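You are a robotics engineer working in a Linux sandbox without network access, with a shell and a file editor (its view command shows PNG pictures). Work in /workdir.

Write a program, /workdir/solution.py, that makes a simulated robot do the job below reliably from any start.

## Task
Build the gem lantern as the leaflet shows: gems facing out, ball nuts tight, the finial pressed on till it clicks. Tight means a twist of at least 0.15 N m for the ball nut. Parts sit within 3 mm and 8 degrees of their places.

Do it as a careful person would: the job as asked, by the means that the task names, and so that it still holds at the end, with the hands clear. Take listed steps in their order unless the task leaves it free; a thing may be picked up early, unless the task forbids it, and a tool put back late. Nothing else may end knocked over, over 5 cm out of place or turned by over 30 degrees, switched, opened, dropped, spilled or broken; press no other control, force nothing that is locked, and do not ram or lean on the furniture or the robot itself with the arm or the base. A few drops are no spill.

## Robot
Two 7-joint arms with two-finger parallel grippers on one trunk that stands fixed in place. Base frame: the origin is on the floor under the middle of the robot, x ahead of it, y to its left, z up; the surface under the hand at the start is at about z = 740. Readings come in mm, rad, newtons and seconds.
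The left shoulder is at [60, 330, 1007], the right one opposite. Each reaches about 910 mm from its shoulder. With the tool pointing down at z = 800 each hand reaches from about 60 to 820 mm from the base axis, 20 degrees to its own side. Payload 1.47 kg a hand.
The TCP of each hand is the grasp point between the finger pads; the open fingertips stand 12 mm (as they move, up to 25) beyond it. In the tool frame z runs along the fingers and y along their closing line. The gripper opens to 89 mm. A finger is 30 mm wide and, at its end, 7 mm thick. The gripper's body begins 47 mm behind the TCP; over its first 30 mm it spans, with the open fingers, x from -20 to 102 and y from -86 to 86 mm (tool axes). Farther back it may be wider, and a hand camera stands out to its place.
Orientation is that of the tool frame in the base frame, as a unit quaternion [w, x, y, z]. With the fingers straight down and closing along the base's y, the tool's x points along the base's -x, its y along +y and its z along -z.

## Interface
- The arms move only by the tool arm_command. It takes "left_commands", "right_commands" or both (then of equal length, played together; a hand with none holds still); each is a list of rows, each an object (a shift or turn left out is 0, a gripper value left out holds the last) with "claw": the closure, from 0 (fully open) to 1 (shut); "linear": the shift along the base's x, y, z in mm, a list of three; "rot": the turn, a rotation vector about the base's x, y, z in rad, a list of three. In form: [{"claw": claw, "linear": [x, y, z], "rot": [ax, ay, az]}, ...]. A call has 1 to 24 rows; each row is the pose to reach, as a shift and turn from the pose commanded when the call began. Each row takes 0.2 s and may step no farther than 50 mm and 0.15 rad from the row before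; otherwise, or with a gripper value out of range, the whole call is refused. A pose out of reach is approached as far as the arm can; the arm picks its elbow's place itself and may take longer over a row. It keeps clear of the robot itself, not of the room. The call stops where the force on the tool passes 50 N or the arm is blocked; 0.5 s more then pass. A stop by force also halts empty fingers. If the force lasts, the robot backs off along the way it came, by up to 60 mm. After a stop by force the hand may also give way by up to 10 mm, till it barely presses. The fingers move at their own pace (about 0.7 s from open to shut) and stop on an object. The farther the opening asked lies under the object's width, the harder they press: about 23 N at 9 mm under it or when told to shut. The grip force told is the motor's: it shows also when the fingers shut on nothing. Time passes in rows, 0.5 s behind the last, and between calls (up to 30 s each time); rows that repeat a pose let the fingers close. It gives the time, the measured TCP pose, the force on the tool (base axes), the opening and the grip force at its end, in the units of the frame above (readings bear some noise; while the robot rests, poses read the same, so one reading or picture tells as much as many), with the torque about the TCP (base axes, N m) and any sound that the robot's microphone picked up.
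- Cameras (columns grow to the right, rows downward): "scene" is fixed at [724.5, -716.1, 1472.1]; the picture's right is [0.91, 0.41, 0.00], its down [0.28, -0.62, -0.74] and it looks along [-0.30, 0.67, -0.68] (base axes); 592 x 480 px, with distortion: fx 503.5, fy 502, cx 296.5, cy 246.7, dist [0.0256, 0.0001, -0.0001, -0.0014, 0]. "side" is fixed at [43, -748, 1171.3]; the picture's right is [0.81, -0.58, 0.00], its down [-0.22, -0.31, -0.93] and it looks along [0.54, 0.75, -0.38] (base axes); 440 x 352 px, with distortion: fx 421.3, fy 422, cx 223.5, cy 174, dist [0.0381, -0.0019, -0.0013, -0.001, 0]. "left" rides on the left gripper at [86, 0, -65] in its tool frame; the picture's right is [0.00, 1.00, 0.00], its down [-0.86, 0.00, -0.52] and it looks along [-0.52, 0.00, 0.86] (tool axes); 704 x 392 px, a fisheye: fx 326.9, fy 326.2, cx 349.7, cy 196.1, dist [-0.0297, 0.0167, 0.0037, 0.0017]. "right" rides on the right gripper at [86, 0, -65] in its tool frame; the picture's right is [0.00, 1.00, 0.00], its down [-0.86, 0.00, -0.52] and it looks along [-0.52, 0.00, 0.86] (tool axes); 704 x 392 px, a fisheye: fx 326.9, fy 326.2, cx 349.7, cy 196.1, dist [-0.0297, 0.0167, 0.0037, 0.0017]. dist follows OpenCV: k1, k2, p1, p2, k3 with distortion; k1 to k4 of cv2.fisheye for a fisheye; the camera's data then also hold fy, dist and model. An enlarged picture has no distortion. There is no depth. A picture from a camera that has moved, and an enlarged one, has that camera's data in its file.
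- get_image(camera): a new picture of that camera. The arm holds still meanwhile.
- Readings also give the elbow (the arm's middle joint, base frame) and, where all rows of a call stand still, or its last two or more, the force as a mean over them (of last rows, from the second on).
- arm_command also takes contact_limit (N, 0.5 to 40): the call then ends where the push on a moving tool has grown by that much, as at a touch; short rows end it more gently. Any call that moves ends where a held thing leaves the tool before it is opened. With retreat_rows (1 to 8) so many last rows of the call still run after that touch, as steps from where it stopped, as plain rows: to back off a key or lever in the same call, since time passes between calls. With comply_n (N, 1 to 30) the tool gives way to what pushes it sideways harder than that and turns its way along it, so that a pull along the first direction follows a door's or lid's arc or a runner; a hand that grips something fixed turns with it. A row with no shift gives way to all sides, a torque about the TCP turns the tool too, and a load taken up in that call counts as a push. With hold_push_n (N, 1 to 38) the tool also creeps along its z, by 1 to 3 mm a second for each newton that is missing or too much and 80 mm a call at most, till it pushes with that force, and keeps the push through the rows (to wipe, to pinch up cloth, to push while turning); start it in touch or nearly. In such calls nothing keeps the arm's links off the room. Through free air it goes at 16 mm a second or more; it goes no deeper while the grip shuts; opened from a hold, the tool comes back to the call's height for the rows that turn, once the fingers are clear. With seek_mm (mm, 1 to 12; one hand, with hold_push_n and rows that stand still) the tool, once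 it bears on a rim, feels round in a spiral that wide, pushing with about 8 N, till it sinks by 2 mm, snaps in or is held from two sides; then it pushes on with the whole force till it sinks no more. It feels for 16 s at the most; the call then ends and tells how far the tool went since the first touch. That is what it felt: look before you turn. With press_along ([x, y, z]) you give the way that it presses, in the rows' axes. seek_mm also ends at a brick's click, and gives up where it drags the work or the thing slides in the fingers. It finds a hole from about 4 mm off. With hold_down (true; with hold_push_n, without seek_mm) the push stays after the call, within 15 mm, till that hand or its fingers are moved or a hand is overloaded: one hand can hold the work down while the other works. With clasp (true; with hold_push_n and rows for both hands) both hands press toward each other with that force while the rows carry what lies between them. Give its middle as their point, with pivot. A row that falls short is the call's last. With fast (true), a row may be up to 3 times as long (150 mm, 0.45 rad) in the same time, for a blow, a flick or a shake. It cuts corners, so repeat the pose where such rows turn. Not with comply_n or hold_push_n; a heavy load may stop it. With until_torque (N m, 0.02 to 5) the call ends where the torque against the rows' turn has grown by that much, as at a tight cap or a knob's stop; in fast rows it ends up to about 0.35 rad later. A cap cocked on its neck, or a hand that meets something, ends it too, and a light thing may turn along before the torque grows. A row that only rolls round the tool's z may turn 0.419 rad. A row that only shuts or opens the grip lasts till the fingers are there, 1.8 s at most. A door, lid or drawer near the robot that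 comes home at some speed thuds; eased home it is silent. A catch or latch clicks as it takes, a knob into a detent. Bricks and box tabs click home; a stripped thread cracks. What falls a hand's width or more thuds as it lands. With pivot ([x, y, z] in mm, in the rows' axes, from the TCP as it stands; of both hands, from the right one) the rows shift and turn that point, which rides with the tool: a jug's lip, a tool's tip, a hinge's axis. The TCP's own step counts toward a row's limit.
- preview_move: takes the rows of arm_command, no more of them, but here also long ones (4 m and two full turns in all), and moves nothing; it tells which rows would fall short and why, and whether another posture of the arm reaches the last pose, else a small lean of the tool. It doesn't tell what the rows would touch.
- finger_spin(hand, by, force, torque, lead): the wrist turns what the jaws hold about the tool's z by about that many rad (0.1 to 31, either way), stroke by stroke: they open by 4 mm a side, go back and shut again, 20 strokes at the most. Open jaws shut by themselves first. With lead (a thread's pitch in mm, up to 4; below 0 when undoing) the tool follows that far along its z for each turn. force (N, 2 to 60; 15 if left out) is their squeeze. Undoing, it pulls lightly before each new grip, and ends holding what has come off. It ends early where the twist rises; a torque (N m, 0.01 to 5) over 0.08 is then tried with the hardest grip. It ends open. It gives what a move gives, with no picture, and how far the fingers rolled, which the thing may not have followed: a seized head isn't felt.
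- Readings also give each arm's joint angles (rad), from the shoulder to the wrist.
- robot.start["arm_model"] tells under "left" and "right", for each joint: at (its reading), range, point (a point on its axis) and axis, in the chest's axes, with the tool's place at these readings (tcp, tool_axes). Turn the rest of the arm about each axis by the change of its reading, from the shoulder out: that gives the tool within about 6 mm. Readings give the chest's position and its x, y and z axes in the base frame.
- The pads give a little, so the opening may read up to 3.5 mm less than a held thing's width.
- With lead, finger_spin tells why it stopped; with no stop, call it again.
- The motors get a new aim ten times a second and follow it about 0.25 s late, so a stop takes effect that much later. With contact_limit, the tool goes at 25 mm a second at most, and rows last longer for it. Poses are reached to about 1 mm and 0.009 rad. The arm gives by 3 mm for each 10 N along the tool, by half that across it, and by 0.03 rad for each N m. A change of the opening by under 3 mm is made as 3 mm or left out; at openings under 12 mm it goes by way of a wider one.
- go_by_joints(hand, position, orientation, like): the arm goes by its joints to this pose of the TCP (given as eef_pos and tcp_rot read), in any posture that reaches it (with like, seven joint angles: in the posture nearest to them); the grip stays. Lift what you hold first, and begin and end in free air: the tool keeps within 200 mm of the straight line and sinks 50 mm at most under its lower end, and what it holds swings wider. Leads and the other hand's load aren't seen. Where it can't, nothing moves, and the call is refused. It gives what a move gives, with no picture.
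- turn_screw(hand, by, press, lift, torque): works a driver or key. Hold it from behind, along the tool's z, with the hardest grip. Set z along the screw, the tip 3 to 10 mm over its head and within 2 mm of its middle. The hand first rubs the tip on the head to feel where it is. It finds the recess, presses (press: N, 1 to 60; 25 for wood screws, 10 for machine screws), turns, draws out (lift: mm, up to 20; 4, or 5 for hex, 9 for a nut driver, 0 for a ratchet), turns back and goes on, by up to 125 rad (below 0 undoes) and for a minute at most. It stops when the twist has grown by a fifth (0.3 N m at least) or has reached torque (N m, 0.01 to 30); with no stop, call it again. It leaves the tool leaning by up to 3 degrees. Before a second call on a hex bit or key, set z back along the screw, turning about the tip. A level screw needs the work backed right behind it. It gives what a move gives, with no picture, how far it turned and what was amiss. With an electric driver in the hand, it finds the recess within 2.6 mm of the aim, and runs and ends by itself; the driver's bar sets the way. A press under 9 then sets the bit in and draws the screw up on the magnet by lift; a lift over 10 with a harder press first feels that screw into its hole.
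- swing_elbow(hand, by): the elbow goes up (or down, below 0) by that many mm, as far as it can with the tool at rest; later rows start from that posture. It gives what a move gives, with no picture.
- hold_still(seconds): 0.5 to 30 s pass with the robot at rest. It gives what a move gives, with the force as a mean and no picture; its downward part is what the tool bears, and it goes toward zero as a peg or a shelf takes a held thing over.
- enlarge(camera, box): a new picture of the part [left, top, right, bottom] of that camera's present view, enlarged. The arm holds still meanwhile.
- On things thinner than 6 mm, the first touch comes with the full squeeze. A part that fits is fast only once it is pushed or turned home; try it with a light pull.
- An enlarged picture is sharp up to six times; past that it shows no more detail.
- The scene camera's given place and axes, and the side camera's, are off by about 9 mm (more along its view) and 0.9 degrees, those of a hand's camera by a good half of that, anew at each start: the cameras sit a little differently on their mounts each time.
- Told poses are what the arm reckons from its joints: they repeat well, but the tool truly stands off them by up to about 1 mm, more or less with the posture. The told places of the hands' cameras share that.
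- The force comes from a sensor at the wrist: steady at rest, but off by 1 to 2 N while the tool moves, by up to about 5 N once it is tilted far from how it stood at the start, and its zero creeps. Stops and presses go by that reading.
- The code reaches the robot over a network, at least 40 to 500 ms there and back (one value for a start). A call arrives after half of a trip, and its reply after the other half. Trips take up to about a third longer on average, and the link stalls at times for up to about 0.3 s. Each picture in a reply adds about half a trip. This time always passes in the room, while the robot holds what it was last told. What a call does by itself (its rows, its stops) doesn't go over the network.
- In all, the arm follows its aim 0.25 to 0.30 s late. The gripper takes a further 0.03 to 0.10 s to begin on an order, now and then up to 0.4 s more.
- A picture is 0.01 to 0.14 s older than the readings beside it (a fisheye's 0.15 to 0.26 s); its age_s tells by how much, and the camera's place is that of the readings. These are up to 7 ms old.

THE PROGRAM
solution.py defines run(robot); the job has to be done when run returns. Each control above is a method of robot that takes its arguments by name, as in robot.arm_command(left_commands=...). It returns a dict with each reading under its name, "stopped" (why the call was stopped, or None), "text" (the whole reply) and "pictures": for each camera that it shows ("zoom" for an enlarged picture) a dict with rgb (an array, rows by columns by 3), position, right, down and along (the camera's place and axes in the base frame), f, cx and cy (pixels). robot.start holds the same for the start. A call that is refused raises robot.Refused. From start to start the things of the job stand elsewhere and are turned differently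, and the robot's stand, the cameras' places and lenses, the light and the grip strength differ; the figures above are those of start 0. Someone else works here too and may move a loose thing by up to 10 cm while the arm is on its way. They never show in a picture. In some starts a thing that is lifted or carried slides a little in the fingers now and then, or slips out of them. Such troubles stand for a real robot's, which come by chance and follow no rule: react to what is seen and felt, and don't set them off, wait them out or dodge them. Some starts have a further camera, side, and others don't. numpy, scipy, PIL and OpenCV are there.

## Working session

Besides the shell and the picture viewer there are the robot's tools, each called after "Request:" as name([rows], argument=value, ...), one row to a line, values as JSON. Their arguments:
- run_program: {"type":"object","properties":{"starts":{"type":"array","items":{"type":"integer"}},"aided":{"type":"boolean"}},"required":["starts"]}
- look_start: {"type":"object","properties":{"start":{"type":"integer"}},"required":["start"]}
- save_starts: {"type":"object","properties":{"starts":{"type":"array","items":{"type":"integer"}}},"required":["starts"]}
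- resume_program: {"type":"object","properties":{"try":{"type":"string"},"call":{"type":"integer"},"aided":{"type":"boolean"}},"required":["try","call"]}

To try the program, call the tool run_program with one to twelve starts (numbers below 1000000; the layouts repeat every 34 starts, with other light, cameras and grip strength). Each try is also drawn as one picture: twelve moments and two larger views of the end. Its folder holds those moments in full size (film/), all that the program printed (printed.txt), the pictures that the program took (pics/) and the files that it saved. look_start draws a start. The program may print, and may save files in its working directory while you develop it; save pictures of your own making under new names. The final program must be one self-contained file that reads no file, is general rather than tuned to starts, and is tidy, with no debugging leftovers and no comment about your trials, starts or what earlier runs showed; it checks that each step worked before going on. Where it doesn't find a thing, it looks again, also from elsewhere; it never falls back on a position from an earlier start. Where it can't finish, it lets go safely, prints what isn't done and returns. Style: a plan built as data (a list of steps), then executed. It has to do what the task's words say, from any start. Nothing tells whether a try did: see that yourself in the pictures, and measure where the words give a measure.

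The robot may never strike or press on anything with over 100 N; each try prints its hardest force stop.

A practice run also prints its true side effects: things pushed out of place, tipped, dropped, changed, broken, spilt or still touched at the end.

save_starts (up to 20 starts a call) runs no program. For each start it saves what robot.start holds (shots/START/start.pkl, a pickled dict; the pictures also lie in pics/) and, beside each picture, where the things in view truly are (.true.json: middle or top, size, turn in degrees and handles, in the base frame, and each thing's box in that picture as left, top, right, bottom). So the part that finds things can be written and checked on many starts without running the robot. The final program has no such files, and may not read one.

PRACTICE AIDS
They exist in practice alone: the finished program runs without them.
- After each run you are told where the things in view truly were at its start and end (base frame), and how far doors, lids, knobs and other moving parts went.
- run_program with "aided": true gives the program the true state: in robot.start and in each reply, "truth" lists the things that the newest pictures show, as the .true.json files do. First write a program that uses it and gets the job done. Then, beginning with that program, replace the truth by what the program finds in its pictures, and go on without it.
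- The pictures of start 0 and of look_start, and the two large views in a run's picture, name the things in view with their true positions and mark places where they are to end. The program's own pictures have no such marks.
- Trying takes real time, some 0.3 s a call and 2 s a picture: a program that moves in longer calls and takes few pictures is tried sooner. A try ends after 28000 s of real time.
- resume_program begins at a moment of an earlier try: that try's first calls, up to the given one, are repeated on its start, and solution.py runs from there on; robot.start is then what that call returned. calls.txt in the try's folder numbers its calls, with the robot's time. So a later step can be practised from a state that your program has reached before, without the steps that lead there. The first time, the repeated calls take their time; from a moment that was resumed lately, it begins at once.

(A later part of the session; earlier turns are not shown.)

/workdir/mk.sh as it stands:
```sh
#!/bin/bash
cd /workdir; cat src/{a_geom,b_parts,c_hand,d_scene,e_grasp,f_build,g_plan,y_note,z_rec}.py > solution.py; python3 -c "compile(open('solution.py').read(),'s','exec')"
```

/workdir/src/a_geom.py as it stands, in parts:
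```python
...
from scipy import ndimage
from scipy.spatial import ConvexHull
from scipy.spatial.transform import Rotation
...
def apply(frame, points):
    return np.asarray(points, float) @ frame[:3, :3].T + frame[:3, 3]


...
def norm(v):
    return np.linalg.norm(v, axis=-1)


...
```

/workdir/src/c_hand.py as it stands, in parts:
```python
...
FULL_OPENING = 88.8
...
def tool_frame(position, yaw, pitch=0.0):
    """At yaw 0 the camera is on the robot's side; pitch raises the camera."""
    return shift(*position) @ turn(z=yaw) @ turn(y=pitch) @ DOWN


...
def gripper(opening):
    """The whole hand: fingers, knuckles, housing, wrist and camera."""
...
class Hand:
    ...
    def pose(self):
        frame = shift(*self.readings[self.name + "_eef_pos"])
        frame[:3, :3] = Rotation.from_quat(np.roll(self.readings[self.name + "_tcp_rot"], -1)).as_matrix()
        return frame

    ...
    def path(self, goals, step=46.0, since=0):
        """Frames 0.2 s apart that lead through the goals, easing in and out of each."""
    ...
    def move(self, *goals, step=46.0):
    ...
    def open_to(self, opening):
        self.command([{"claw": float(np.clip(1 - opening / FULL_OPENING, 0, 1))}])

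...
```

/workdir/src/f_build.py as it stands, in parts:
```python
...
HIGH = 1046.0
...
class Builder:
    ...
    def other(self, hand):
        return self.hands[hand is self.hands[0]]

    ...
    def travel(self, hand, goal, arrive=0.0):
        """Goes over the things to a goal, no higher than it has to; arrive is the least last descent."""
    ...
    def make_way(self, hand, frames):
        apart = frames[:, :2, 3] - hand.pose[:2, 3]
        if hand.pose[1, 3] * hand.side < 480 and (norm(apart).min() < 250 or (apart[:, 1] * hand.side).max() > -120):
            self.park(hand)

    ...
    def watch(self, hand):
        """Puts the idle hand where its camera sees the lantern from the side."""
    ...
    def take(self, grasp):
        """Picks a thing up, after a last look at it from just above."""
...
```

```bash
cd /workdir && cat src/e_grasp.py src/f_build.py src/g_plan.py src/y_note.py src/z_rec.py
```

```text
# ---------------------------------------------------------------- choosing grasps

PITCHES = (0, 15, 30, 45, -15)
CROWDING = {0: np.inf, 2: 3.0, 6: 0.7, 14: 0.0}


@dataclass
class Seat:
    """A part's place in the lantern, and how far above it the part first meets something."""
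    kind: Kind
    frame: np.ndarray
    depth: float
    hue: str = None


@dataclass
class Grasp:
    hand: Hand
    thing: Thing
    in_hand: np.ndarray
    width: float
    cost: float = 0.0

    @property
    def tool(self):
        return self.thing.frame @ inverse(self.in_hand)

    @property
    def opening(self):
        return min(self.width + 16, FULL_OPENING)

    @property
    def rise(self):
        """How far above the grasp the fingertips are well clear of the thing."""
        tips = apply(self.tool, fingers(self.opening).corners)[:, 2].min()
        return self.thing.corners[:, 2].max() + 30 - tips


def strain(hand, tool, rise):
    """How ill the arm can take a pose and rise from it; infinite if it cannot."""
    reach = min(hand.reach_left(tool), hand.reach_left(shift(z=rise) @ tool))
    twist = abs(hand.winding(tool) - 180)
    if reach < 10 or twist > 148:
        return np.inf
    return 5 * np.exp(-reach / 20) + 2 * (twist / 148) ** 4 + (180 - lean(tool)) / 15


def crowding(room, tool, openings):
    return CROWDING[room.around(apply(tool, np.vstack([gripper(round(w)).skin for w in openings])))]


def holds(thing):
    """The ways to hold a thing as it stands or lies: its frame in the tool's, and its width."""
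    upright = lean(thing.frame) < 20
    for grip in GRIPS[thing.kind]:
        point = apply(thing.frame, [0, 0, grip.height])
        room_below = grip.height - grip.floor if upright else min(point[2] - TABLE - 1.5, 12)
        for way, pitch in itertools.product(grip.ways, PITCHES):
            closing = thing.frame[:3, :3] @ unit(way)
            if abs(closing[2]) < 0.12:
                level = turn(z=heading(closing) - 90) @ turn(x=np.degrees(np.arcsin(closing[2])))
                sine, cosine = np.sin(np.radians(pitch)), np.cos(np.radians(pitch))
                aside = 12.5 * sine
                depth = (room_below - abs(sine) * (15.25 - abs(aside))) / cosine
                tool = shift(*point) @ level @ turn(y=pitch) @ DOWN @ shift(aside, 0, depth - fingertip(grip.width))
                if depth > 2.5:
                    yield inverse(tool) @ thing.frame, grip.width


def grasps(hands, thing, room):
    """The grasps that the arms can take, best first."""
    found = []
    for (in_hand, width), hand in itertools.product(holds(thing), hands):
        grasp = Grasp(hand, thing, in_hand, width)
        grasp.cost = strain(hand, grasp.tool, 70)
        if grasp.cost < np.inf:
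            grasp.cost += crowding(room, grasp.tool, (width, grasp.opening))
        if grasp.cost < np.inf:
            found.append(grasp)
    return sorted(found, key=lambda grasp: grasp.cost)


def best_setting(grasp, seat, base, room):
    """The cost of the best way to set a part in its seat with this grasp, and its turn there."""
    kind, hand = seat.kind, grasp.hand
    best = (np.inf, 0)
    for spin in range(0, 360, 360 if kind is PANE else 90 if kind.period == 90 else 15):
        tool = base @ seat.frame @ turn(z=spin) @ inverse(grasp.in_hand)
        cost = strain(hand, tool, seat.depth + 25) + abs(hand.winding(tool) - hand.winding(grasp.tool)) / 400
        cost += 0.6 * (1 - hand.side * tool[1, 0] + 0.3 * hand.side * tool[1, 2])
        if lean(tool) < 125:
            continue
        if cost < best[0]:
            best = min(best, (cost + crowding(room, tool, (grasp.width, grasp.width + 10)), spin))
    return best


def best_transfer(hands, things, seat, base, scene):
    """The best grasp that takes one of the things straight to the seat, and its turn there."""
    best, built = (np.inf, None, 0), Room(scene.cover(*things[:1]))
    for thing in things:
        for grasp in grasps(hands, thing, Room(scene.cover(thing))):
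            if grasp.cost < best[0] and (seat.kind is not NUT or abs(grasp.in_hand[2, 2]) > 0.99):
                cost, spin = best_setting(grasp, seat, base, built)
                if grasp.cost + cost < best[0]:
                    best = (grasp.cost + cost, grasp, spin)
    return best[1:]


# ---------------------------------------------------------------- building

HIGH = 1046.0
LOOKOUTS = ((380, 400), (540, 420), (700, 380), (680, 120), (530, 110), (370, 110))
WIDE = np.array([[x, y, 100] for x in (-80, 80) for y in (-64, 40)])
GAP = 9.0
UP = np.array([0.0, 0.0, 1.0])


class Builder:
    def __init__(self, robot):
        readings = dict(robot.start)
        self.hands = [Hand(robot, name, readings) for name in ("left", "right")]
        self.scene = Scene([hand.shoulder for hand in self.hands])

    @property
    def base(self):
        return self.scene.all(BASE, built=True)[0]

    def other(self, hand):
        return self.hands[hand is self.hands[0]]

    # -------- getting about

    def travel(self, hand, goal, arrive=0.0):
        """Goes over the things to a goal, no higher than it has to; arrive is the least last descent."""
        room, points = Room(self.scene.cover(hand.load)), gripper(round(hand.opening)).skin[::3]
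        if hand.load:
            points = np.vstack([points, apply(hand.in_hand, hand.load.kind.shape.skin)])

        def raised(frame, level):
            rises = [r for r in np.arange(0, level - frame[2, 3] + 1, 5) if hand.reach_left(shift(z=r) @ frame) > 6]
            return shift(z=max(rises, default=0)) @ frame

        def drawn_in(frame, by):
            return shift(*-by * unit(heading(frame[:3, 3] - hand.shoulder))) @ frame

        start = hand.pose
        lowest = max(min(start[2, 3], goal[2, 3]), goal[2, 3] + arrive)
        for margin, inward, level in itertools.product((14, 6), (0, 70, 140), np.arange(lowest, 1150, 20)):
            goals = [raised(start, level), raised(goal, level)]
            if inward:
                goals[1:1] = [raised(drawn_in(start, inward), level), raised(drawn_in(goal, inward), level)]
            frames = np.array(hand.path(goals, 25, since=1))
            swept = np.einsum("fij,pj->fpi", frames[:, :3, :3], points) + frames[:, None, :3, 3]
            if room.around(swept) >= margin and min(map(hand.reach_left, frames)) > 3:
                self.make_way(self.other(hand), frames)
                return hand.move(*goals, goal)
        raise Trouble(f"no free way for the {hand.name} hand")

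    def make_way(self, hand, frames):
        apart = frames[:, :2, 3] - hand.pose[:2, 3]
        if hand.pose[1, 3] * hand.side < 480 and (norm(apart).min() < 250 or (apart[:, 1] * hand.side).max() > -120):
            self.park(hand)

    def park(self, hand):
        self.travel(hand, tool_frame([290, 520 * hand.side, HIGH], 180))

    def watch(self, hand):
        """Puts the idle hand where its camera sees the lantern from the side."""
        room, base, options = Room(self.scene.cover()), self.base.frame, []
        for bearing, distance in itertools.product(hand.side * np.arange(60, 141, 10), (350, 390)):
            eye = base[:3, 3] + distance * unit(bearing) + [0, 0, 330]
            tool = tool_frame(eye, bearing + 180, -28) @ shift(*-CAMERA[:3, 3])
            slant = abs(wrap(bearing - heading(base[:3, 0]), 90))
            cost = strain(hand, tool, 0) + crowding(room, tool, [FULL_OPENING]) + distance / 100
            options.append((cost + abs(abs(bearing) - 100) / 25 + abs(slant - 27) / 15, len(options), tool))
        tool = min(options)[2]
        if norm(tool[:3, 3] - hand.pose[:3, 3]) > 60 or norm(tool[:3, 0] - hand.pose[:3, 0]) > 0.2:
            self.travel(hand, tool)
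            hand.open_to(FULL_OPENING)

    # -------- steps

    def survey(self):
        """Sets up the cameras and finds all things from above."""
        views = []
        for hand in self.hands:
            hand.move(shift(z=max(0, HIGH - hand.pose[2, 3])) @ hand.pose, tool_frame([290, 520 * hand.side, HIGH], 180))
        for hand in self.hands:
            own = []
            for x, y in LOOKOUTS:
                hand.move(tool_frame([x, y * hand.side, HIGH], 180, 15))
                hand.settle()
                if not own:
                    hand.calibrate()
                own.append(hand.look(apply(hand.pose @ CAMERA, WIDE)))
            hand.learn_table(own)
            hand.move(tool_frame([290, 520 * hand.side, HIGH], 180))
            views += own
        plan = clutter(views)
        self.scene.bare = plan < 0.5
        for kind in STOCK:
            thing = self.scene.find(kind, views, plan)
            if not thing:
                raise Trouble(f"the {kind.name} was not found")
            thing.built = kind is BASE
            self.scene.things.append(thing)
            if kind in RACKED:
                part, slots = RACKED[kind]
                self.scene.things += [Thing(part, thing.frame @ slot) for slot in slots]
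        for pane in self.scene.all(PANE):
            points = apply(pane.frame, [[x, 0, z] for x in range(-30, 31, 6) for z in (70, 80, 90)])
            shares = hue_shares(views, points, self.scene.cover(pane))
            pane.hue = max(PANE.hues, key=shares.get)
            if pane.frame[0, 1] > 0:
                pane.frame = pane.frame @ turn(z=180)
            note("pane", pane.frame[:3, 3], shares)

    def look_at(self, hand, *things):
        hand.settle()
        return hand.look(np.vstack([thing.corners for thing in things]))

    def take(self, grasp):
        """Picks a thing up, after a last look at it from just above."""
        hand, thing = grasp.hand, grasp.thing
        hand.open_to(grasp.opening)
        self.travel(hand, shift(z=grasp.rise) @ grasp.tool)
        for span in (7, 3):
            before = thing.frame
            frame, share = self.scene.measure(thing, [self.look_at(hand, thing)], span)
            note("take", thing.kind.name, hand.name, frame[:3, 3], (frame - before)[:3, 3], share)
            if share < 0.3:
                raise Trouble(f"the {thing.kind.name} is no longer where it was")
            if thing.kind.period < 90 and lean(frame) < 20:
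                frame[:3, :3] = before[:3, :3]
            thing.frame = frame
            if span == 7:
                hand.move(shift(z=grasp.rise - 20) @ grasp.tool)
                if hand.feel([0, 0, grasp.tool[2, 3] - hand.pose[2, 3]], 5, 4):
                    raise Trouble(f"the fingers met something on their way to the {thing.kind.name}")
        hand.move(grasp.tool)
        hand.open_to(grasp.width - 10)
        note(" grip", hand.opening, hand.force, hand.readings[hand.name + "_grasp_force"])
        if not -4 < hand.opening - grasp.width < 2.5:
            raise Trouble(f"the fingers did not close on the {thing.kind.name}")
        hand.load, hand.in_hand = thing, grasp.in_hand

    def align(self, hand, seat, spin):
        """Measures the held part against the lantern with both cameras; gives the tool's seated frame."""
        part, base, witness = hand.load, self.base, self.other(hand)
        part.frame = hand.pose @ hand.in_hand
        target = base.frame @ seat.frame
        mouth = apply(target, [0, 0, seat.depth])
        near = sorted((t for t in self.scene.things if t.built and t is not base),
                      key=lambda t: norm(t.corners - mouth).min())[:3]
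        hand.settle()
        own = hand.look(np.vstack([part.corners, base.corners]))
        side = witness.look(np.vstack([part.corners, base.corners, apply(hand.pose, fingers(hand.opening).corners)]))
        side.cover.append((gripper(round(hand.opening)), own.tool))
        part.frame = own.tool @ hand.in_hand
        pivot, pads = shift(*mouth), shift(z=fingertip(hand.opening) - 9)

        def lantern(x):
            return shift(*x[0:3]) @ pivot @ turn(*x[3:6]) @ inverse(pivot)

        def in_hand(x):
            return pads @ nudge(x[6:12]) @ inverse(pads) @ hand.in_hand

        def sightings(thing, place):
            return [Sighting(view, thing.kind.shape, place, self.scene.cover(thing), camera, thing.kind.shade, 300)
                    for view, camera in ((own, None), (side, lambda x: shift(*x[12:15]) @ side.frame))]

        held = sightings(part, lambda x: own.tool @ in_hand(x))
        fixed = [sightings(t, lambda x, t=t: lantern(x) @ t.frame) for t in [base, *near]]
        by_own, by_side = [pair[0] for pair in fixed], [pair[1] for pair in fixed]
        across = 12 + int(abs(side.frame[1, 0]) > abs(side.frame[0, 0]))
        x = search(by_own, np.zeros(15), (0, 5, 0.8), (1, 5, 0.8))
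        x, _ = fit(by_own, x, [3, 3, 0.5, 0, 0, 2] + [0] * 9)
        x = search(by_side, x, (across, 8, 0.8), (14, 8, 0.8))
        x, _ = fit(by_side, x, [0] * 12 + [3, 3, 3])
        x = search(held, x, (6, 7, 0.7), (8, 7, 0.7), (10, 9, 1.5))
        spin_free = 2 if seat.kind.period == 90 else 0.3
        x, _ = fit(held + by_own + by_side, x, [3, 3, 3, 0.2, 0.2, 2, 3, 0.5, 3, 0.3, 3, spin_free, 3, 3, 3])
        shares = [fit(group, x, [1e-3] * 15, (0.4,))[1] for group in (held[:1], held[1:], by_own, by_side)]
        note(" align", x, np.array(shares))
        debug(held + by_own + by_side, x)
        if max(shares[:2]) < 0.3 or max(shares[2:]) < 0.3:
            raise Trouble(f"the {part.kind.name} and the lantern were not both seen")
        hand.in_hand = in_hand(x)
        seated = lantern(x) @ target @ turn(z=spin)
        level = shift(*lantern(x)[:2, 3]) @ turn(z=x[5])
        level[:2, 3] += (apply(lantern(x), mouth) - apply(level, mouth))[:2]
        for thing in self.scene.things:
            if thing.built:
                thing.frame = level @ thing.frame
        return seated @ inverse(own.tool @ hand.in_hand) @ hand.pose

    def insert(self, hand, seat, spin):
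        part, above = hand.load, shift(z=seat.depth + GAP)
        self.travel(hand, above @ self.base.frame @ seat.frame @ turn(z=spin) @ inverse(hand.in_hand))
        self.watch(self.other(hand))
        for _ in range(3):
            seated = self.align(hand, seat, spin)
            error = norm(apply(above @ seated @ hand.in_hand, part.kind.shape.corners)
                         - apply(hand.pose @ hand.in_hand, part.kind.shape.corners)).max()
            hand.move(above @ seated)
            if error < 2.5:
                break
        hand.move(shift(z=seat.depth + 3) @ seated)
        note(" enter", error, (hand.pose - seated)[:3, 3])
        for level, step, limit in ((max(seat.depth - 5, 0), 0.7, 5), (8, 4, 8), (-3, 0.7, 8)):
            way = seated[2, 3] + level - hand.pose[2, 3]
            if way < -1:
                met = hand.feel([0, 0, way], limit, step)
                note(" down", met, (hand.pose - seated)[:3, 3], hand.force)
                if met:
                    break
        return seated

    def let_go(self, hand, rise):
        thing = hand.load
        thing.frame = hand.pose @ hand.in_hand
        hand.open_to(hand.opening + 12)
        hand.load = None
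        hand.move(shift(z=rise) @ hand.pose)

    def fit_part(self, seat):
        loose = [t for t in self.scene.all(seat.kind) if t.hue == seat.hue]
        grasp, spin = best_transfer(self.hands, loose, seat, self.base.frame, self.scene)
        if not grasp:
            raise Trouble(f"no way to take the {seat.kind.name} to its place")
        hand, thing = grasp.hand, grasp.thing
        self.watch(self.other(hand))
        self.take(grasp)
        seated = self.insert(hand, seat, spin)
        if hand.pose[2, 3] > seated[2, 3] + 6:
            raise Trouble(f"the {seat.kind.name} did not go in")
        if seat.kind is NUT:
            for _ in range(3):
                r = hand.call("finger_spin", hand=hand.name, by=20, force=15, torque=0.25, lead=0.8)
                note(r["text"], (hand.pose - seated)[:3, 3])
                if "tight" in r["text"] or "twist" in r["text"]: break
            hand.load = None
            hand.move(shift(z=50) @ hand.pose)
        elif seat.kind is FINIAL:
            hand.feel([0, 0, -10], 25, 0.5)
            note(hand.readings["text"], (hand.pose - seated)[:3, 3])
            self.let_go(hand, 50)
        else:
            self.let_go(hand, grasp.rise)
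        thing.frame, thing.built = self.base.frame @ seat.frame @ turn(z=spin), True


# ---------------------------------------------------------------- the plan

SEATS = [Seat(HOLDER, shift(z=18), 5), Seat(CANDLE, shift(z=21), 29),
         *(Seat(POST, shift(x, y, 14), 114.5) for x, y in RODS),
         *(Seat(PANE, turn(z=90 * k) @ shift(0, 44, 18), 96, hue) for k, hue in enumerate(2 * PANE.hues)),
         Seat(TOP, shift(z=114), 14.5),
         *(Seat(NUT, shift(x, y, 119), 9.5) for x, y in RODS),
         Seat(DOME, shift(z=127), 6), Seat(FINIAL, shift(z=162), 9)]


def run(robot):
    builder = Builder(robot)
    builder.survey()
    for seat in SEATS:
        try:
            builder.fit_part(seat)
        except Trouble as trouble:
            print("not done:", trouble)
            note("TROUBLE", trouble)
            return


NOTE = []
def note(*a):
    np.set_printoptions(precision=2, suppress=True, linewidth=200)
    NOTE.append(' '.join(str(round(float(v),2)) if isinstance(v,(float,np.floating)) else str(v) for v in a).replace('np.float64','').replace('np.float32',''))
_DBG=[0]
def debug(sights,x):
    ims={}
    for s in sights:
        im=ims.setdefault(id(s.view),s.view.rgb[...,::-1].copy())
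        for p in s.sample(x)[1]: cv2.circle(im,(int(round(p[0]*16)),int(round(p[1]*16))),12,(0,0,255),-1,cv2.LINE_AA,4)
    _DBG[0]+=1; NOTE[-1]+=' d%02d'%_DBG[0]
    cv2.imwrite('d%02d.jpg'%_DBG[0],np.hstack([cv2.resize(m,(704,704)) for m in ims.values()]))


import pickle as _pickle, time as _time
class _Rec:
    def __init__(s,robot):
        s._r=robot; s.start=robot.start; s.Refused=robot.Refused; s.log=[('start',{},s._strip(robot.start))]
    def _strip(s,r):
        r=dict(r); r['pictures']={c:{k:(v if k!='rgb' else v.shape) for k,v in p.items()} for c,p in (r.get('pictures') or {}).items()}; return r
    def __getattr__(s,name):
        def f(**kw):
            try: r=getattr(s._r,name)(**kw)
            except s._r.Refused as e: s.log.append((name,kw,str(e))); raise
            s.log.append((name,kw,s._strip(r))); return r
        return f
_run=run
def run(robot):
    r=_Rec(robot)
    try: _run(r)
    finally:
        _pickle.dump(r.log,open('rec.pkl','wb'))
        if 'NOTE' in globals(): open('notes.txt','w').write('\n'.join(NOTE)+'\n')
```

```bash
cd /workdir && ls runs/ | tail -8 && ls runs/013_start5 && cut -c1-260 runs/013_start5/notes.txt | tail -12; echo; cut -c1-260 runs/013_start14/notes.txt | tail -8; cat mont.py calls.py replay.py
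```

```text
012_start36
012_start41
012_start56
012_start63
012_start64
012_start66
013_start14
013_start5
calls.txt
d01.jpg
d02.jpg
d03.jpg
film
film.png
notes.txt
pics
printed.txt
rec.pkl
solution.py
pane [526.52 269.38 745.11] {'table': (0.2215909090909091), 'white': (0.056818181818181816), 'gold': (0.0), 'wood': (0.32386363636363635), 'pink': (0.0), 'teal': (0.3977272727272727)}
pane [478.53 268.11 745.11] {'table': (0.35555555555555557), 'white': (0.1), 'gold': (0.0), 'wood': (0.1), 'pink': (0.0), 'teal': (0.4444444444444444)}
pane [430.55 266.83 745.11] {'table': (0.011494252873563218), 'white': (0.25287356321839083), 'gold': (0.0), 'wood': (0.29310344827586204), 'pink': (0.4425287356321839), 'teal': (0.0)}
take holder left [621.67  10.29 740.89] [-0.38 -0.2   0.02] 0.99
take holder left [621.31  10.39 740.72] [-0.36  0.09 -0.18] 1.0
 grip 42.5 [ 0.  -0.3  0.2] 27.5
 align [-1.73  8.37  3.19 -0.02 -0.13  0.    0.16  0.01  7.48 -0.01 -0.78  0.02 -1.26  6.82  7.58] [0.93 0.12 0.69 0.57] d01
 align [ 3.77 -3.46 -0.74  0.06 -0.2  -0.17  0.49  0.19 -0.42 -0.19  0.3  -0.    3.04  1.83  5.35] [0.84 0.16 0.44 0.51] d02
 align [-2.14 -3.08  1.74 -0.14  0.03  0.11 -3.8  -0.08  4.55  0.07  0.75  0.01  0.67  0.23  8.66] [0.68 0.44 0.4  0.58] d03
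 enter 8.0 [0.49 0.7  8.09]
 down False [ 0.79  0.2  -0.31] [ 0.4 -0.4  0.5]
 down False [ 1.19 -0.2  -0.41] [-1.5  1.1  7.1]

pane [547.36 341.71 744.14] {'table': (0.4470588235294118), 'white': (0.029411764705882353), 'gold': (0.0), 'wood': (0.31176470588235294), 'pink': (0.0), 'teal': (0.21176470588235294)}
pane [499.42 344.07 744.14] {'table': (0.5487804878048781), 'white': (0.03048780487804878), 'gold': (0.0), 'wood': (0.09146341463414634), 'pink': (0.0), 'teal': (0.32926829268292684)}
pane [451.48 346.44 744.14] {'table': (0.0), 'white': (0.34615384615384615), 'gold': (0.0), 'wood': (0.28846153846153844), 'pink': (0.36538461538461536), 'teal': (0.0)}
take holder left [375.    26.82 739.91] [ 1.4  -0.53 -0.26] 1.0
take holder left [375.03  27.01 739.52] [ 0.03  0.18 -0.39] 0.98
 grip 43.6 [ 0.1 -0.2  0. ] 24.8
 align [-3.21 -0.8  -1.4   0.43  0.13  0.19  0.26 -0.02 -0.28 -0.05  0.33  0.04 -3.32 -1.02 -3.98] [0.77 0.71 0.43 0.59] d01
TROUBLE the left arm stopped short: stopped in row 13 (left hand): the force on the tool passed its limit at 50 N (the readings are from after the stop); the commanded pose is now the measured one
#!/usr/bin/env python3
import cv2,sys,numpy as np,os
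# usage: mont.py out cols cell files...
out,cols,cell=sys.argv[1],int(sys.argv[2]),int(sys.argv[3]); ims=[]
for f in sys.argv[4:]:
    im=cv2.imread(f); s=cell/max(im.shape[:2]); im=cv2.resize(im,None,fx=s,fy=s,interpolation=cv2.INTER_AREA if s<1 else cv2.INTER_CUBIC)
    cv2.putText(im,os.path.basename(f)[:-4],(4,16),0,0.55,(0,255,255),1); ims.append(im)
rows=[]
for i in range(0,len(ims),cols):
    r=ims[i:i+cols]; H=max(m.shape[0] for m in r); row=np.zeros((H,cols*cell,3),np.uint8)
    for j,m in enumerate(r): row[:m.shape[0],j*cell:j*cell+m.shape[1]]=m[:,:cell]
    rows.append(row)
cv2.imwrite(out,np.vstack(rows))
import pickle,sys,glob,numpy as np
from scipy.spatial.transform import Rotation as R
L=pickle.load(open(glob.glob(f'/workdir/runs/{sys.argv[1]}')[0]+'/rec.pkl','rb')); a=int(sys.argv[2]); b=int(sys.argv[3]) if len(sys.argv)>3 else len(L)
for i in range(len(L))[a:b]:
    n,k,r=L[i]
    if isinstance(r,str): print(i,n,'REFUSED',r); continue
    if n=='enlarge': print(i,'look',k['camera']); continue
    if n=='hold_still': continue
    h=k.get('hand') or ('left' if 'left_commands' in k else 'right'); rows=k.get(h+'_commands',[{}])
    M=R.from_quat(np.roll(r[h+'_tcp_rot'],-1)).as_matrix()
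    print(i,r['t'],h[0],n[:6] if n!='arm_command' else len(rows),{q:v for q,v in k.items() if 'commands' not in q and q!='hand'} or '',np.round(rows[-1].get('linear',[rows[-1].get('claw',0)]),1).tolist(),r[h+'_eef_pos'],'yaw %d tilt %d'%(np.degrees(np.arctan2(-M[0,1],M[1,1])),np.degrees(np.arccos(min(1,-M[2,2])))),'F',r[h+'_ft_force'],'w',r[h+'_gripper_width'],(r['stopped'] or '')[:110])
import pickle,glob,cv2,numpy as np
class Done(BaseException): pass
class Replay:
    class Refused(Exception): pass
    def __init__(s,folder,stop=None):
        s.dir=glob.glob(f'/workdir/runs/{folder}')[0]; s.log=pickle.load(open(s.dir+'/rec.pkl','rb')); s.i=0; s.stop=stop or len(s.log)
        s.files=sorted(glob.glob(s.dir+'/pics/*zoom.png'),key=lambda f:int(f.split('/')[-1].split('_')[0])); s.z={}
        for i,(n,k,r) in enumerate(s.log):
            if n=='enlarge' and not isinstance(r,str): s.z[i]=s.files[len(s.z)]
        s.start=s.get(0)
    def get(s,i):
        r=dict(s.log[i][2]); r['pictures']={c:dict(p,rgb=cv2.imread(s.z[i])[...,::-1].copy() if c=='zoom' else np.zeros(p['rgb'],np.uint8)) for c,p in r['pictures'].items()}; return r
    def __getattr__(s,name):
        def f(**kw):
            s.i+=1
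            if s.i>=s.stop: raise Done('end')
            if s.log[s.i][0]!=name: raise Done(f'diverged at {s.i}: {name} vs {s.log[s.i][0]}')
            if isinstance(s.log[s.i][2],str): raise s.Refused(s.log[s.i][2])
            return s.get(s.i)
        return f
```

View /workdir/runs/013_start5/d01.jpg

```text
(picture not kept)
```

View /workdir/start0/pics/000_scene.png

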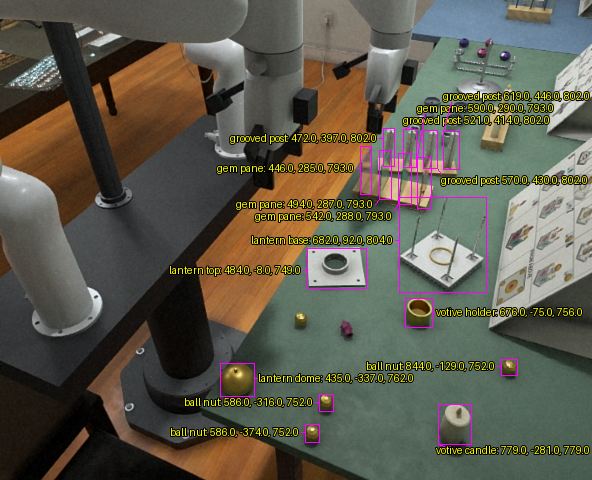

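```bash
cd /workdir && python - <<'E'
import re
p='src/f_build.py'; s=open(p).read()
s=s.replace('''    def travel(self, hand, goal, arrive=0.0):
        """Goes over the things to a goal, no higher than it has to; arrive is the least last descent."""
''','''    def route(self, hand, goal):
        """Goals that lead over the things to a goal, no higher than they have to."""
''')
s=s.replace("lowest = max(min(start[2, 3], goal[2, 3]), goal[2, 3] + arrive)","lowest = goal[2, 3]")
s=s.replace('''                self.make_way(self.other(hand), frames)
                return hand.move(*goals, goal)
''','''                return [*goals, goal]
''')
a=s.index("    def make_way"); b=s.index("    def watch")
s=s[:a]+'''    def travel(self, hand, goal):
        """Takes the working hand to a goal; the idle one gives way if it has to."""
        goals, idle = self.route(hand, goal), self.other(hand)
        frames, points = np.array(hand.path(goals)), gripper(round(FULL_OPENING)).corners
        swept = np.einsum("fij,pj->fpi", frames[:, :3, :3], points) + frames[:, None, :3, 3]
        gap = cKDTree(apply(idle.pose, points)).query(swept)[0].min()
        if gap < 90 or ((frames[:, 1, 3] - idle.pose[1, 3]) * hand.side).min() < 60:
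            self.park(idle)
        hand.move(*goals)

    def park(self, hand):
        goal = tool_frame([290, 520 * hand.side, HIGH], 180)
        if norm(goal[:3, 3] - hand.pose[:3, 3]) > 10:
            hand.move(*self.route(hand, goal))

'''+s[b:]
s=s.replace('''            self.travel(hand, tool)
            hand.open_to(FULL_OPENING)''','''            hand.move(*self.route(hand, tool))
            hand.open_to(FULL_OPENING)''')
s=s.replace('''        self.watch(self.other(hand))
        self.take(grasp)''','''        self.take(grasp)''')
open(p,'w').write(s)
p='src/a_geom.py'; s=open(p).read()
s=s.replace("from scipy.spatial import ConvexHull","from scipy.spatial import ConvexHull, cKDTree")
open(p,'w').write(s)
E
./mk.sh
```

```text
(no output)
```

Request:
run_program(starts=[5,14])

```text
start 5: the program ran to its end; ended at 274 s after 166 calls; force stops 0; side effects: ln post is still touched; picture: runs/014_start5/film.png
truly, at the start (base frame, mm): lantern base middle [422.0, 86.0, 804.0], turned -179.0 degrees; grooved post middle [507.0, 442.0, 802.0], turned -109.0 degrees; gem pane middle [427.0, 267.0, 793.0], turned -88.0 degrees; grooved post middle [556.0, 425.0, 802.0], turned -109.0 degrees; gem pane middle [475.0, 268.0, 793.0], turned -88.0 degrees; grooved post middle [605.0, 407.0, 802.0], turned -109.0 degrees; gem pane middle [571.0, 271.0, 793.0], turned -88.0 degrees; grooved post middle [654.0, 390.0, 802.0], turned -109.0 degrees; gem pane middle [523.0, 270.0, 793.0], turned -88.0 degrees; votive holder middle [621.0, 10.0, 756.0], turned -164.0 degrees; votive candle middle [583.0, -217.0, 779.0], turned 83.0 degrees; lantern top middle [434.0, -53.0, 749.0], turned 178.0 degrees; lantern dome middle [378.0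, -349.0, 762.0], turned 43.0 degrees; ball nut middle [456.0, -245.0, 752.0], turned -122.0 degrees; ball nut middle [587.0, -86.0, 752.0], turned -152.0 degrees; ball nut middle [392.0, -188.0, 752.0], turned -160.0 degrees
truly, at the end (base frame, mm): lantern base middle [421.0, 86.0, 804.0], turned -178.0 degrees; grooved post middle [507.0, 442.0, 802.0], turned -110.0 degrees; gem pane middle [427.0, 267.0, 793.0], turned -88.0 degrees; grooved post middle [374.0, 132.0, 919.0], turned -88.0 degrees; gem pane middle [475.0, 268.0, 793.0], turned -88.0 degrees; grooved post middle [463.0, 132.0, 804.0], turned -88.0 degrees; gem pane middle [571.0, 271.0, 793.0], turned -88.0 degrees; grooved post middle [653.0, 390.0, 802.0], turned -109.0 degrees; gem pane middle [523.0, 270.0, 793.0], turned -88.0 degrees; votive holder middle [421.0, 86.0, 774.0], turned -162.0 degrees; votive candle middle [422.0, 87.0, 801.0], turned 115.0 degrees; lantern top middle [434.0, -53.0, 749.0], turned 178.0 degrees; lantern dome middle [378.0, -349.0, 762.0], turned 43.0 degrees; ball nut middle [456.0, -245.0, 752.0], turned -122.0 degrees; ball nut middle [587.0, -86.0, 752.0], turned -152.0 degrees; ball nut middle [392.0, -188.0, 752.0], turned -160.0 degrees
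not done: the post did not go in

start 14: the program ran to its end; ended at 463 s after 248 calls; force stops 0; side effects: ln pane is still touched; picture: runs/014_start14/film.png
truly, at the start (base frame, mm): lantern base middle [502.0, 159.0, 804.0], turned 91.0 degrees; grooved post middle [481.0, 462.0, 802.0], turned -94.0 degrees; gem pane middle [449.0, 346.0, 793.0], turned -93.0 degrees; grooved post middle [532.0, 459.0, 802.0], turned -94.0 degrees; gem pane middle [497.0, 343.0, 793.0], turned -93.0 degrees; grooved post middle [584.0, 455.0, 802.0], turned -94.0 degrees; gem pane middle [593.0, 339.0, 793.0], turned -93.0 degrees; grooved post middle [636.0, 452.0, 802.0], turned -94.0 degrees; gem pane middle [545.0, 341.0, 793.0], turned -93.0 degrees; votive holder middle [374.0, 27.0, 756.0], turned 7.0 degrees; votive candle middle [499.0, -211.0, 779.0], turned 40.0 degrees; lantern top middle [497.0, -50.0, 749.0], turned -140.0 degrees; lantern dome middle [586.0, -234.0, 762.0], turned 165.0 degrees; ball nut middle [475.0, -312.0, 752.0], turned -67.0 degrees; ball nut middle [431.0, -276.0, 752.0], turned 175.0 degrees; ball nut middle [597.0, -307.0, 752.0], turned 172.0 degrees
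truly, at the end (base frame, mm): lantern base middle [502.0, 159.0, 804.0], turned 91.0 degrees; grooved post middle [459.0, 114.0, 804.0], turned -89.0 degrees; gem pane middle [503.0, 204.0, 805.0], turned -179.0 degrees; grooved post middle [458.0, 202.0, 804.0], turned -90.0 degrees; gem pane middle [459.0, 156.0, 902.0], turned -89.0 degrees; grooved post middle [546.0, 203.0, 804.0], turned -89.0 degrees; gem pane middle [593.0, 339.0, 793.0], turned -93.0 degrees; grooved post middle [546.0, 115.0, 804.0], turned -91.0 degrees; gem pane middle [545.0, 341.0, 793.0], turned -93.0 degrees; votive holder middle [503.0, 159.0, 774.0], turned 38.0 degrees; votive candle middle [503.0, 160.0, 801.0], turned 77.0 degrees; lantern top middle [497.0, -50.0, 749.0], turned -140.0 degrees; lantern dome middle [586.0, -234.0, 762.0], turned 165.0 degrees; ball nut middle [475.0, -312.0, 752.0], turned -67.0 degrees; ball nut middle [431.0, -276.0, 752.0], turned 175.0 degrees; ball nut middle [597.0, -307.0, 752.0], turned 172.0 degrees
not done: the pane did not go in
```

```bash
cd /workdir; for s in 5 14; do grep -n -A200 '^take' runs/014_start$s/notes.txt | cut -c1-170 | grep -v '^[0-9]*.take' | tail -$([ $s = 5 ] && echo 12 || echo 44); echo; done
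```

```text
39- align [ 0.14  0.14  1.4  -0.4   0.07  0.05  0.12 -0.04 -0.24 -0.04 -0.01  0.05  1.57 -1.5   1.25] [0.9  0.95 0.72 0.56] d07
40- enter 0.6 [  0.21   0.13 118.18]
41- down False [  0.21  -0.47 108.98] [ 0.2 -0.4 -0.2]
42- down False [-0.09 -0.47  8.28] [ 0.9 -2.1 -0.3]
43- down False [ 0.21 -0.97 -0.12] [-1.2 -1.8  6.2]
46- grip 18.0 [0.4 0.4 0.5] 23.9
47- align [-0.6  -0.38  0.48 -0.15 -0.11 -0.2  -0.83 -0.28  6.33 -0.01  6.83  0.88  1.41 -2.08  0.68] [0.34 0.94 0.66 0.58] d08
48- align [-0.77 -0.8   0.97 -0.21 -0.03  0.81  0.76 -0.    2.99 -0.15  0.27  0.03  2.05 -2.32  1.76] [0.38 0.95 0.7  0.6 ] d09
49- align [ 0.09 -0.39  1.15 -0.15  0.03  0.01  0.11  0.   -0.23 -0.02 -0.16  0.09  2.01 -2.39  1.77] [0.32 0.96 0.69 0.59] d10
50- enter 0.71 [ -0.25  -0.   117.85]
51- down True [ -0.05  -0.1  117.55] [0.6 0.  1.3]
52-TROUBLE the post did not go in

28- align [-0.63 -0.16 -1.83 -0.03  0.07  0.1  -1.03  0.08  0.26 -0.13  0.08 -0.01 -2.11 -1.56 -1.11] [0.91 0.9  0.71 0.62] d02
29- enter 1.82 [ 0.21  0.41 32.36]
30- down False [ 0.01 -0.29 23.66] [ 0.3 -0.9 -0.3]
31- down False [0.21 0.11 7.26] [ 0.1 -0.1 -0.3]
32- down True [0.81 0.51 2.86] [-0.3 -0.5  1. ]
35- grip 18.0 [0.4 0.1 0. ] 22.5
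36- align [ 1.55  0.7   0.08 -0.42  0.1  -0.02 -1.51  0.29  0.24 -0.05  1.23 -2.08  1.84 -3.66  0.18] [0.92 0.97 0.7  0.54] d03
37- align [ 0.01 -0.1   0.13 -0.43  0.18 -0.13 -0.27  0.12  0.05 -0.03  0.03 -0.99  1.42 -2.86 -0.39] [0.91 0.95 0.69 0.52] d04
38- enter 1.12 [ -0.1   -0.73 117.94]
39- down False [  0.    -0.43 109.94] [ 0.4  0.2 -0.5]
40- down False [-0.4  -0.93  8.44] [-0.3  0.1 -0.2]
41- down True [-0.5  -0.53  2.14] [-0.8 -0.7  0. ]
44- grip 18.0 [ 0.2 -0.2 -0.3] 23.1
45- align [-0.8  -0.63 -1.09 -0.22 -0.07  0.21 -2.29  0.04  1.38 -0.27  1.13  0.93  2.24 -5.49  0.25] [0.93 0.96 0.61 0.53] d05
46- enter 1.5 [  0.05   0.53 117.14]
47- down False [ -0.45   0.43 109.24] [ 0.4 -0.1 -0.2]
48- down False [-0.85  0.13  8.54] [ 0.1 -0.2 -0.2]
49- down True [-0.95  0.43 -0.36] [-0.4  0.4  0.7]
52- grip 18.0 [-0.4  0.1  0.1] 23.7
53- align [ 0.59  1.15  0.01 -0.17 -0.08  0.12  0.52  0.04  0.61  0.26 -0.34  0.1   2.18 -2.5  -0.35] [0.92 0.91 0.5  0.55] d06
54- enter 1.67 [ -0.08   0.18 117.54]
55- down False [ -0.98  -0.02 109.24] [ 0.1 -0.4 -0.4]
56- down False [-0.78 -0.42  8.04] [-0.9 -1.1 -0.6]
57- down False [-0.78 -0.22 -0.96] [-1.9 -1.1  4.1]
60- grip 18.0 [0.3 0.1 0. ] 22.7
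61- align [-2.37 -1.19 -2.92  0.17  0.32 -0.62 -3.01  0.1   2.34  0.03  1.14  0.41 -0.92 -0.42 -1.96] [0.94 0.92 0.64 0.53] d07
62- align [-0.64 -0.73 -2.15 -0.02  0.04 -1.28 -0.33  0.03  0.21 -0.01 -0.1   0.04 -1.53  0.74 -4.94] [0.91 0.89 0.67 0.58] d08
63- enter 1.6 [  0.28   0.02 117.26]
64- down False [  0.78  -0.18 109.16] [ 0.1  0.2 -0.1]
65- down False [ 0.68 -0.08  7.96] [0.2 0.1 0. ]
66- down False [ 0.38  0.02 -0.44] [-1.6  1.1  4.6]
69- grip 2.8 [-0.6  0.2  0.1] 23.4
70- align [ 0.64 -0.53 -0.08 -0.15 -0.13  1.07  2.96 -0.13 -3.34  0.    1.19  0.03  2.23 -1.41  1.46] [0.64 0.76 0.71 0.6 ] d09
71- align [-0.53 -0.47 -0.8  -0.22 -0.21  0.39 -0.92 -0.02  1.07  0.06  0.1   0.2   1.16 -1.13  0.03] [0.65 0.78 0.69 0.52] d10
72- enter 2.0 [ 0.34  0.06 98.31]
73- down False [ 0.04  0.36 91.01] [ 0.3  0.3 -0.1]
74- down False [0.44 0.36 8.41] [ 0.3 -0.1 -0.1]
75- down False [0.44 0.06 0.21] [-1.1  0.7  6.4]
78- grip 2.8 [-0.5  0.3  0.2] 24.3
79- align [ 0.73  0.86  1.99  0.4   0.12  0.25  4.31 -0.42 -4.11 -0.08  1.29  0.1   1.99 -0.41  3.39] [0.62 0.92 0.68 0.68] d11
80- align [-0.31 -0.08  1.52  0.47  0.2  -0.01  0.46 -0.18  0.7   0.12 -0.07  0.19  1.76 -0.48  2.82] [0.6  0.87 0.69 0.69] d12
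81- enter 0.77 [-0.14  0.23 99.78]
82- down True [ 0.16  0.43 95.18] [0.2 0.6 0.9]
83-TROUBLE the pane did not go in
```

```bash
cd /workdir && python mont.py tmp/a.jpg 1 1200 runs/014_start5/d08.jpg runs/014_start14/d12.jpg; python calls.py 014_start5 146 | cut -c1-200
```

```text
146 247.8 l 1  [0.1, -1.2, -19.7] [556.0, 424.4, 888.0] yaw 160 tilt 0 F [0.2, 0.0, 0.4] w 34.3 
147 250.2 l 9 {'contact_limit': 5} [0.0, 0.0, -32.6] [556.1, 424.6, 854.9] yaw 160 tilt 0 F [0.4, -0.1, 0.4] w 34.3 
149 look left
150 252.6 l 1  [0.6, 0.3, 0.0] [556.0, 424.7, 854.8] yaw 160 tilt 1 F [0.3, 0.0, 0.3] w 34.3 
151 253.6 l 1  [0.9] [556.7, 425.0, 855.7] yaw 160 tilt 1 F [0.4, 0.4, 0.5] w 18.0 
152 257.8 l 17  [-178.9, -293.7, 123.3] [377.4, 132.8, 979.1] yaw -178 tilt 0 F [1.4, 3.7, 0.4] w 18.5 
154 look left
155 look right
156 262.5 l 2  [4.0, -2.2, 6.8] [381.6, 129.2, 986.1] yaw -178 tilt 6 F [0.1, -0.1, 0.4] w 18.5 
158 look left
159 look right
160 267.1 l 1  [-1.9, 0.2, 3.4] [380.0, 129.9, 989.3] yaw -176 tilt 6 F [0.4, -0.3, -0.2] w 18.5 
162 look left
163 look right
164 271.5 l 1  [-0.4, -0.5, -0.1] [379.4, 128.6, 989.2] yaw -176 tilt 6 F [0.3, 0.0, 0.1] w 18.5 
165 272.4 l 1  [0.2, 0.8, -5.9] [379.3, 129.4, 983.7] yaw -177 tilt 6 F [0.3, -0.1, 0.2] w 18.5 
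166 274.1 l 12 {'contact_limit': 5} [0.0, 0.0, -8.4] [379.5, 129.3, 983.4] yaw -177 tilt 6 F [0.6, 0.0, 1.3] w 18.5 stopped in row 6 (left hand): the force on the tool changed by as much as was asked;
```

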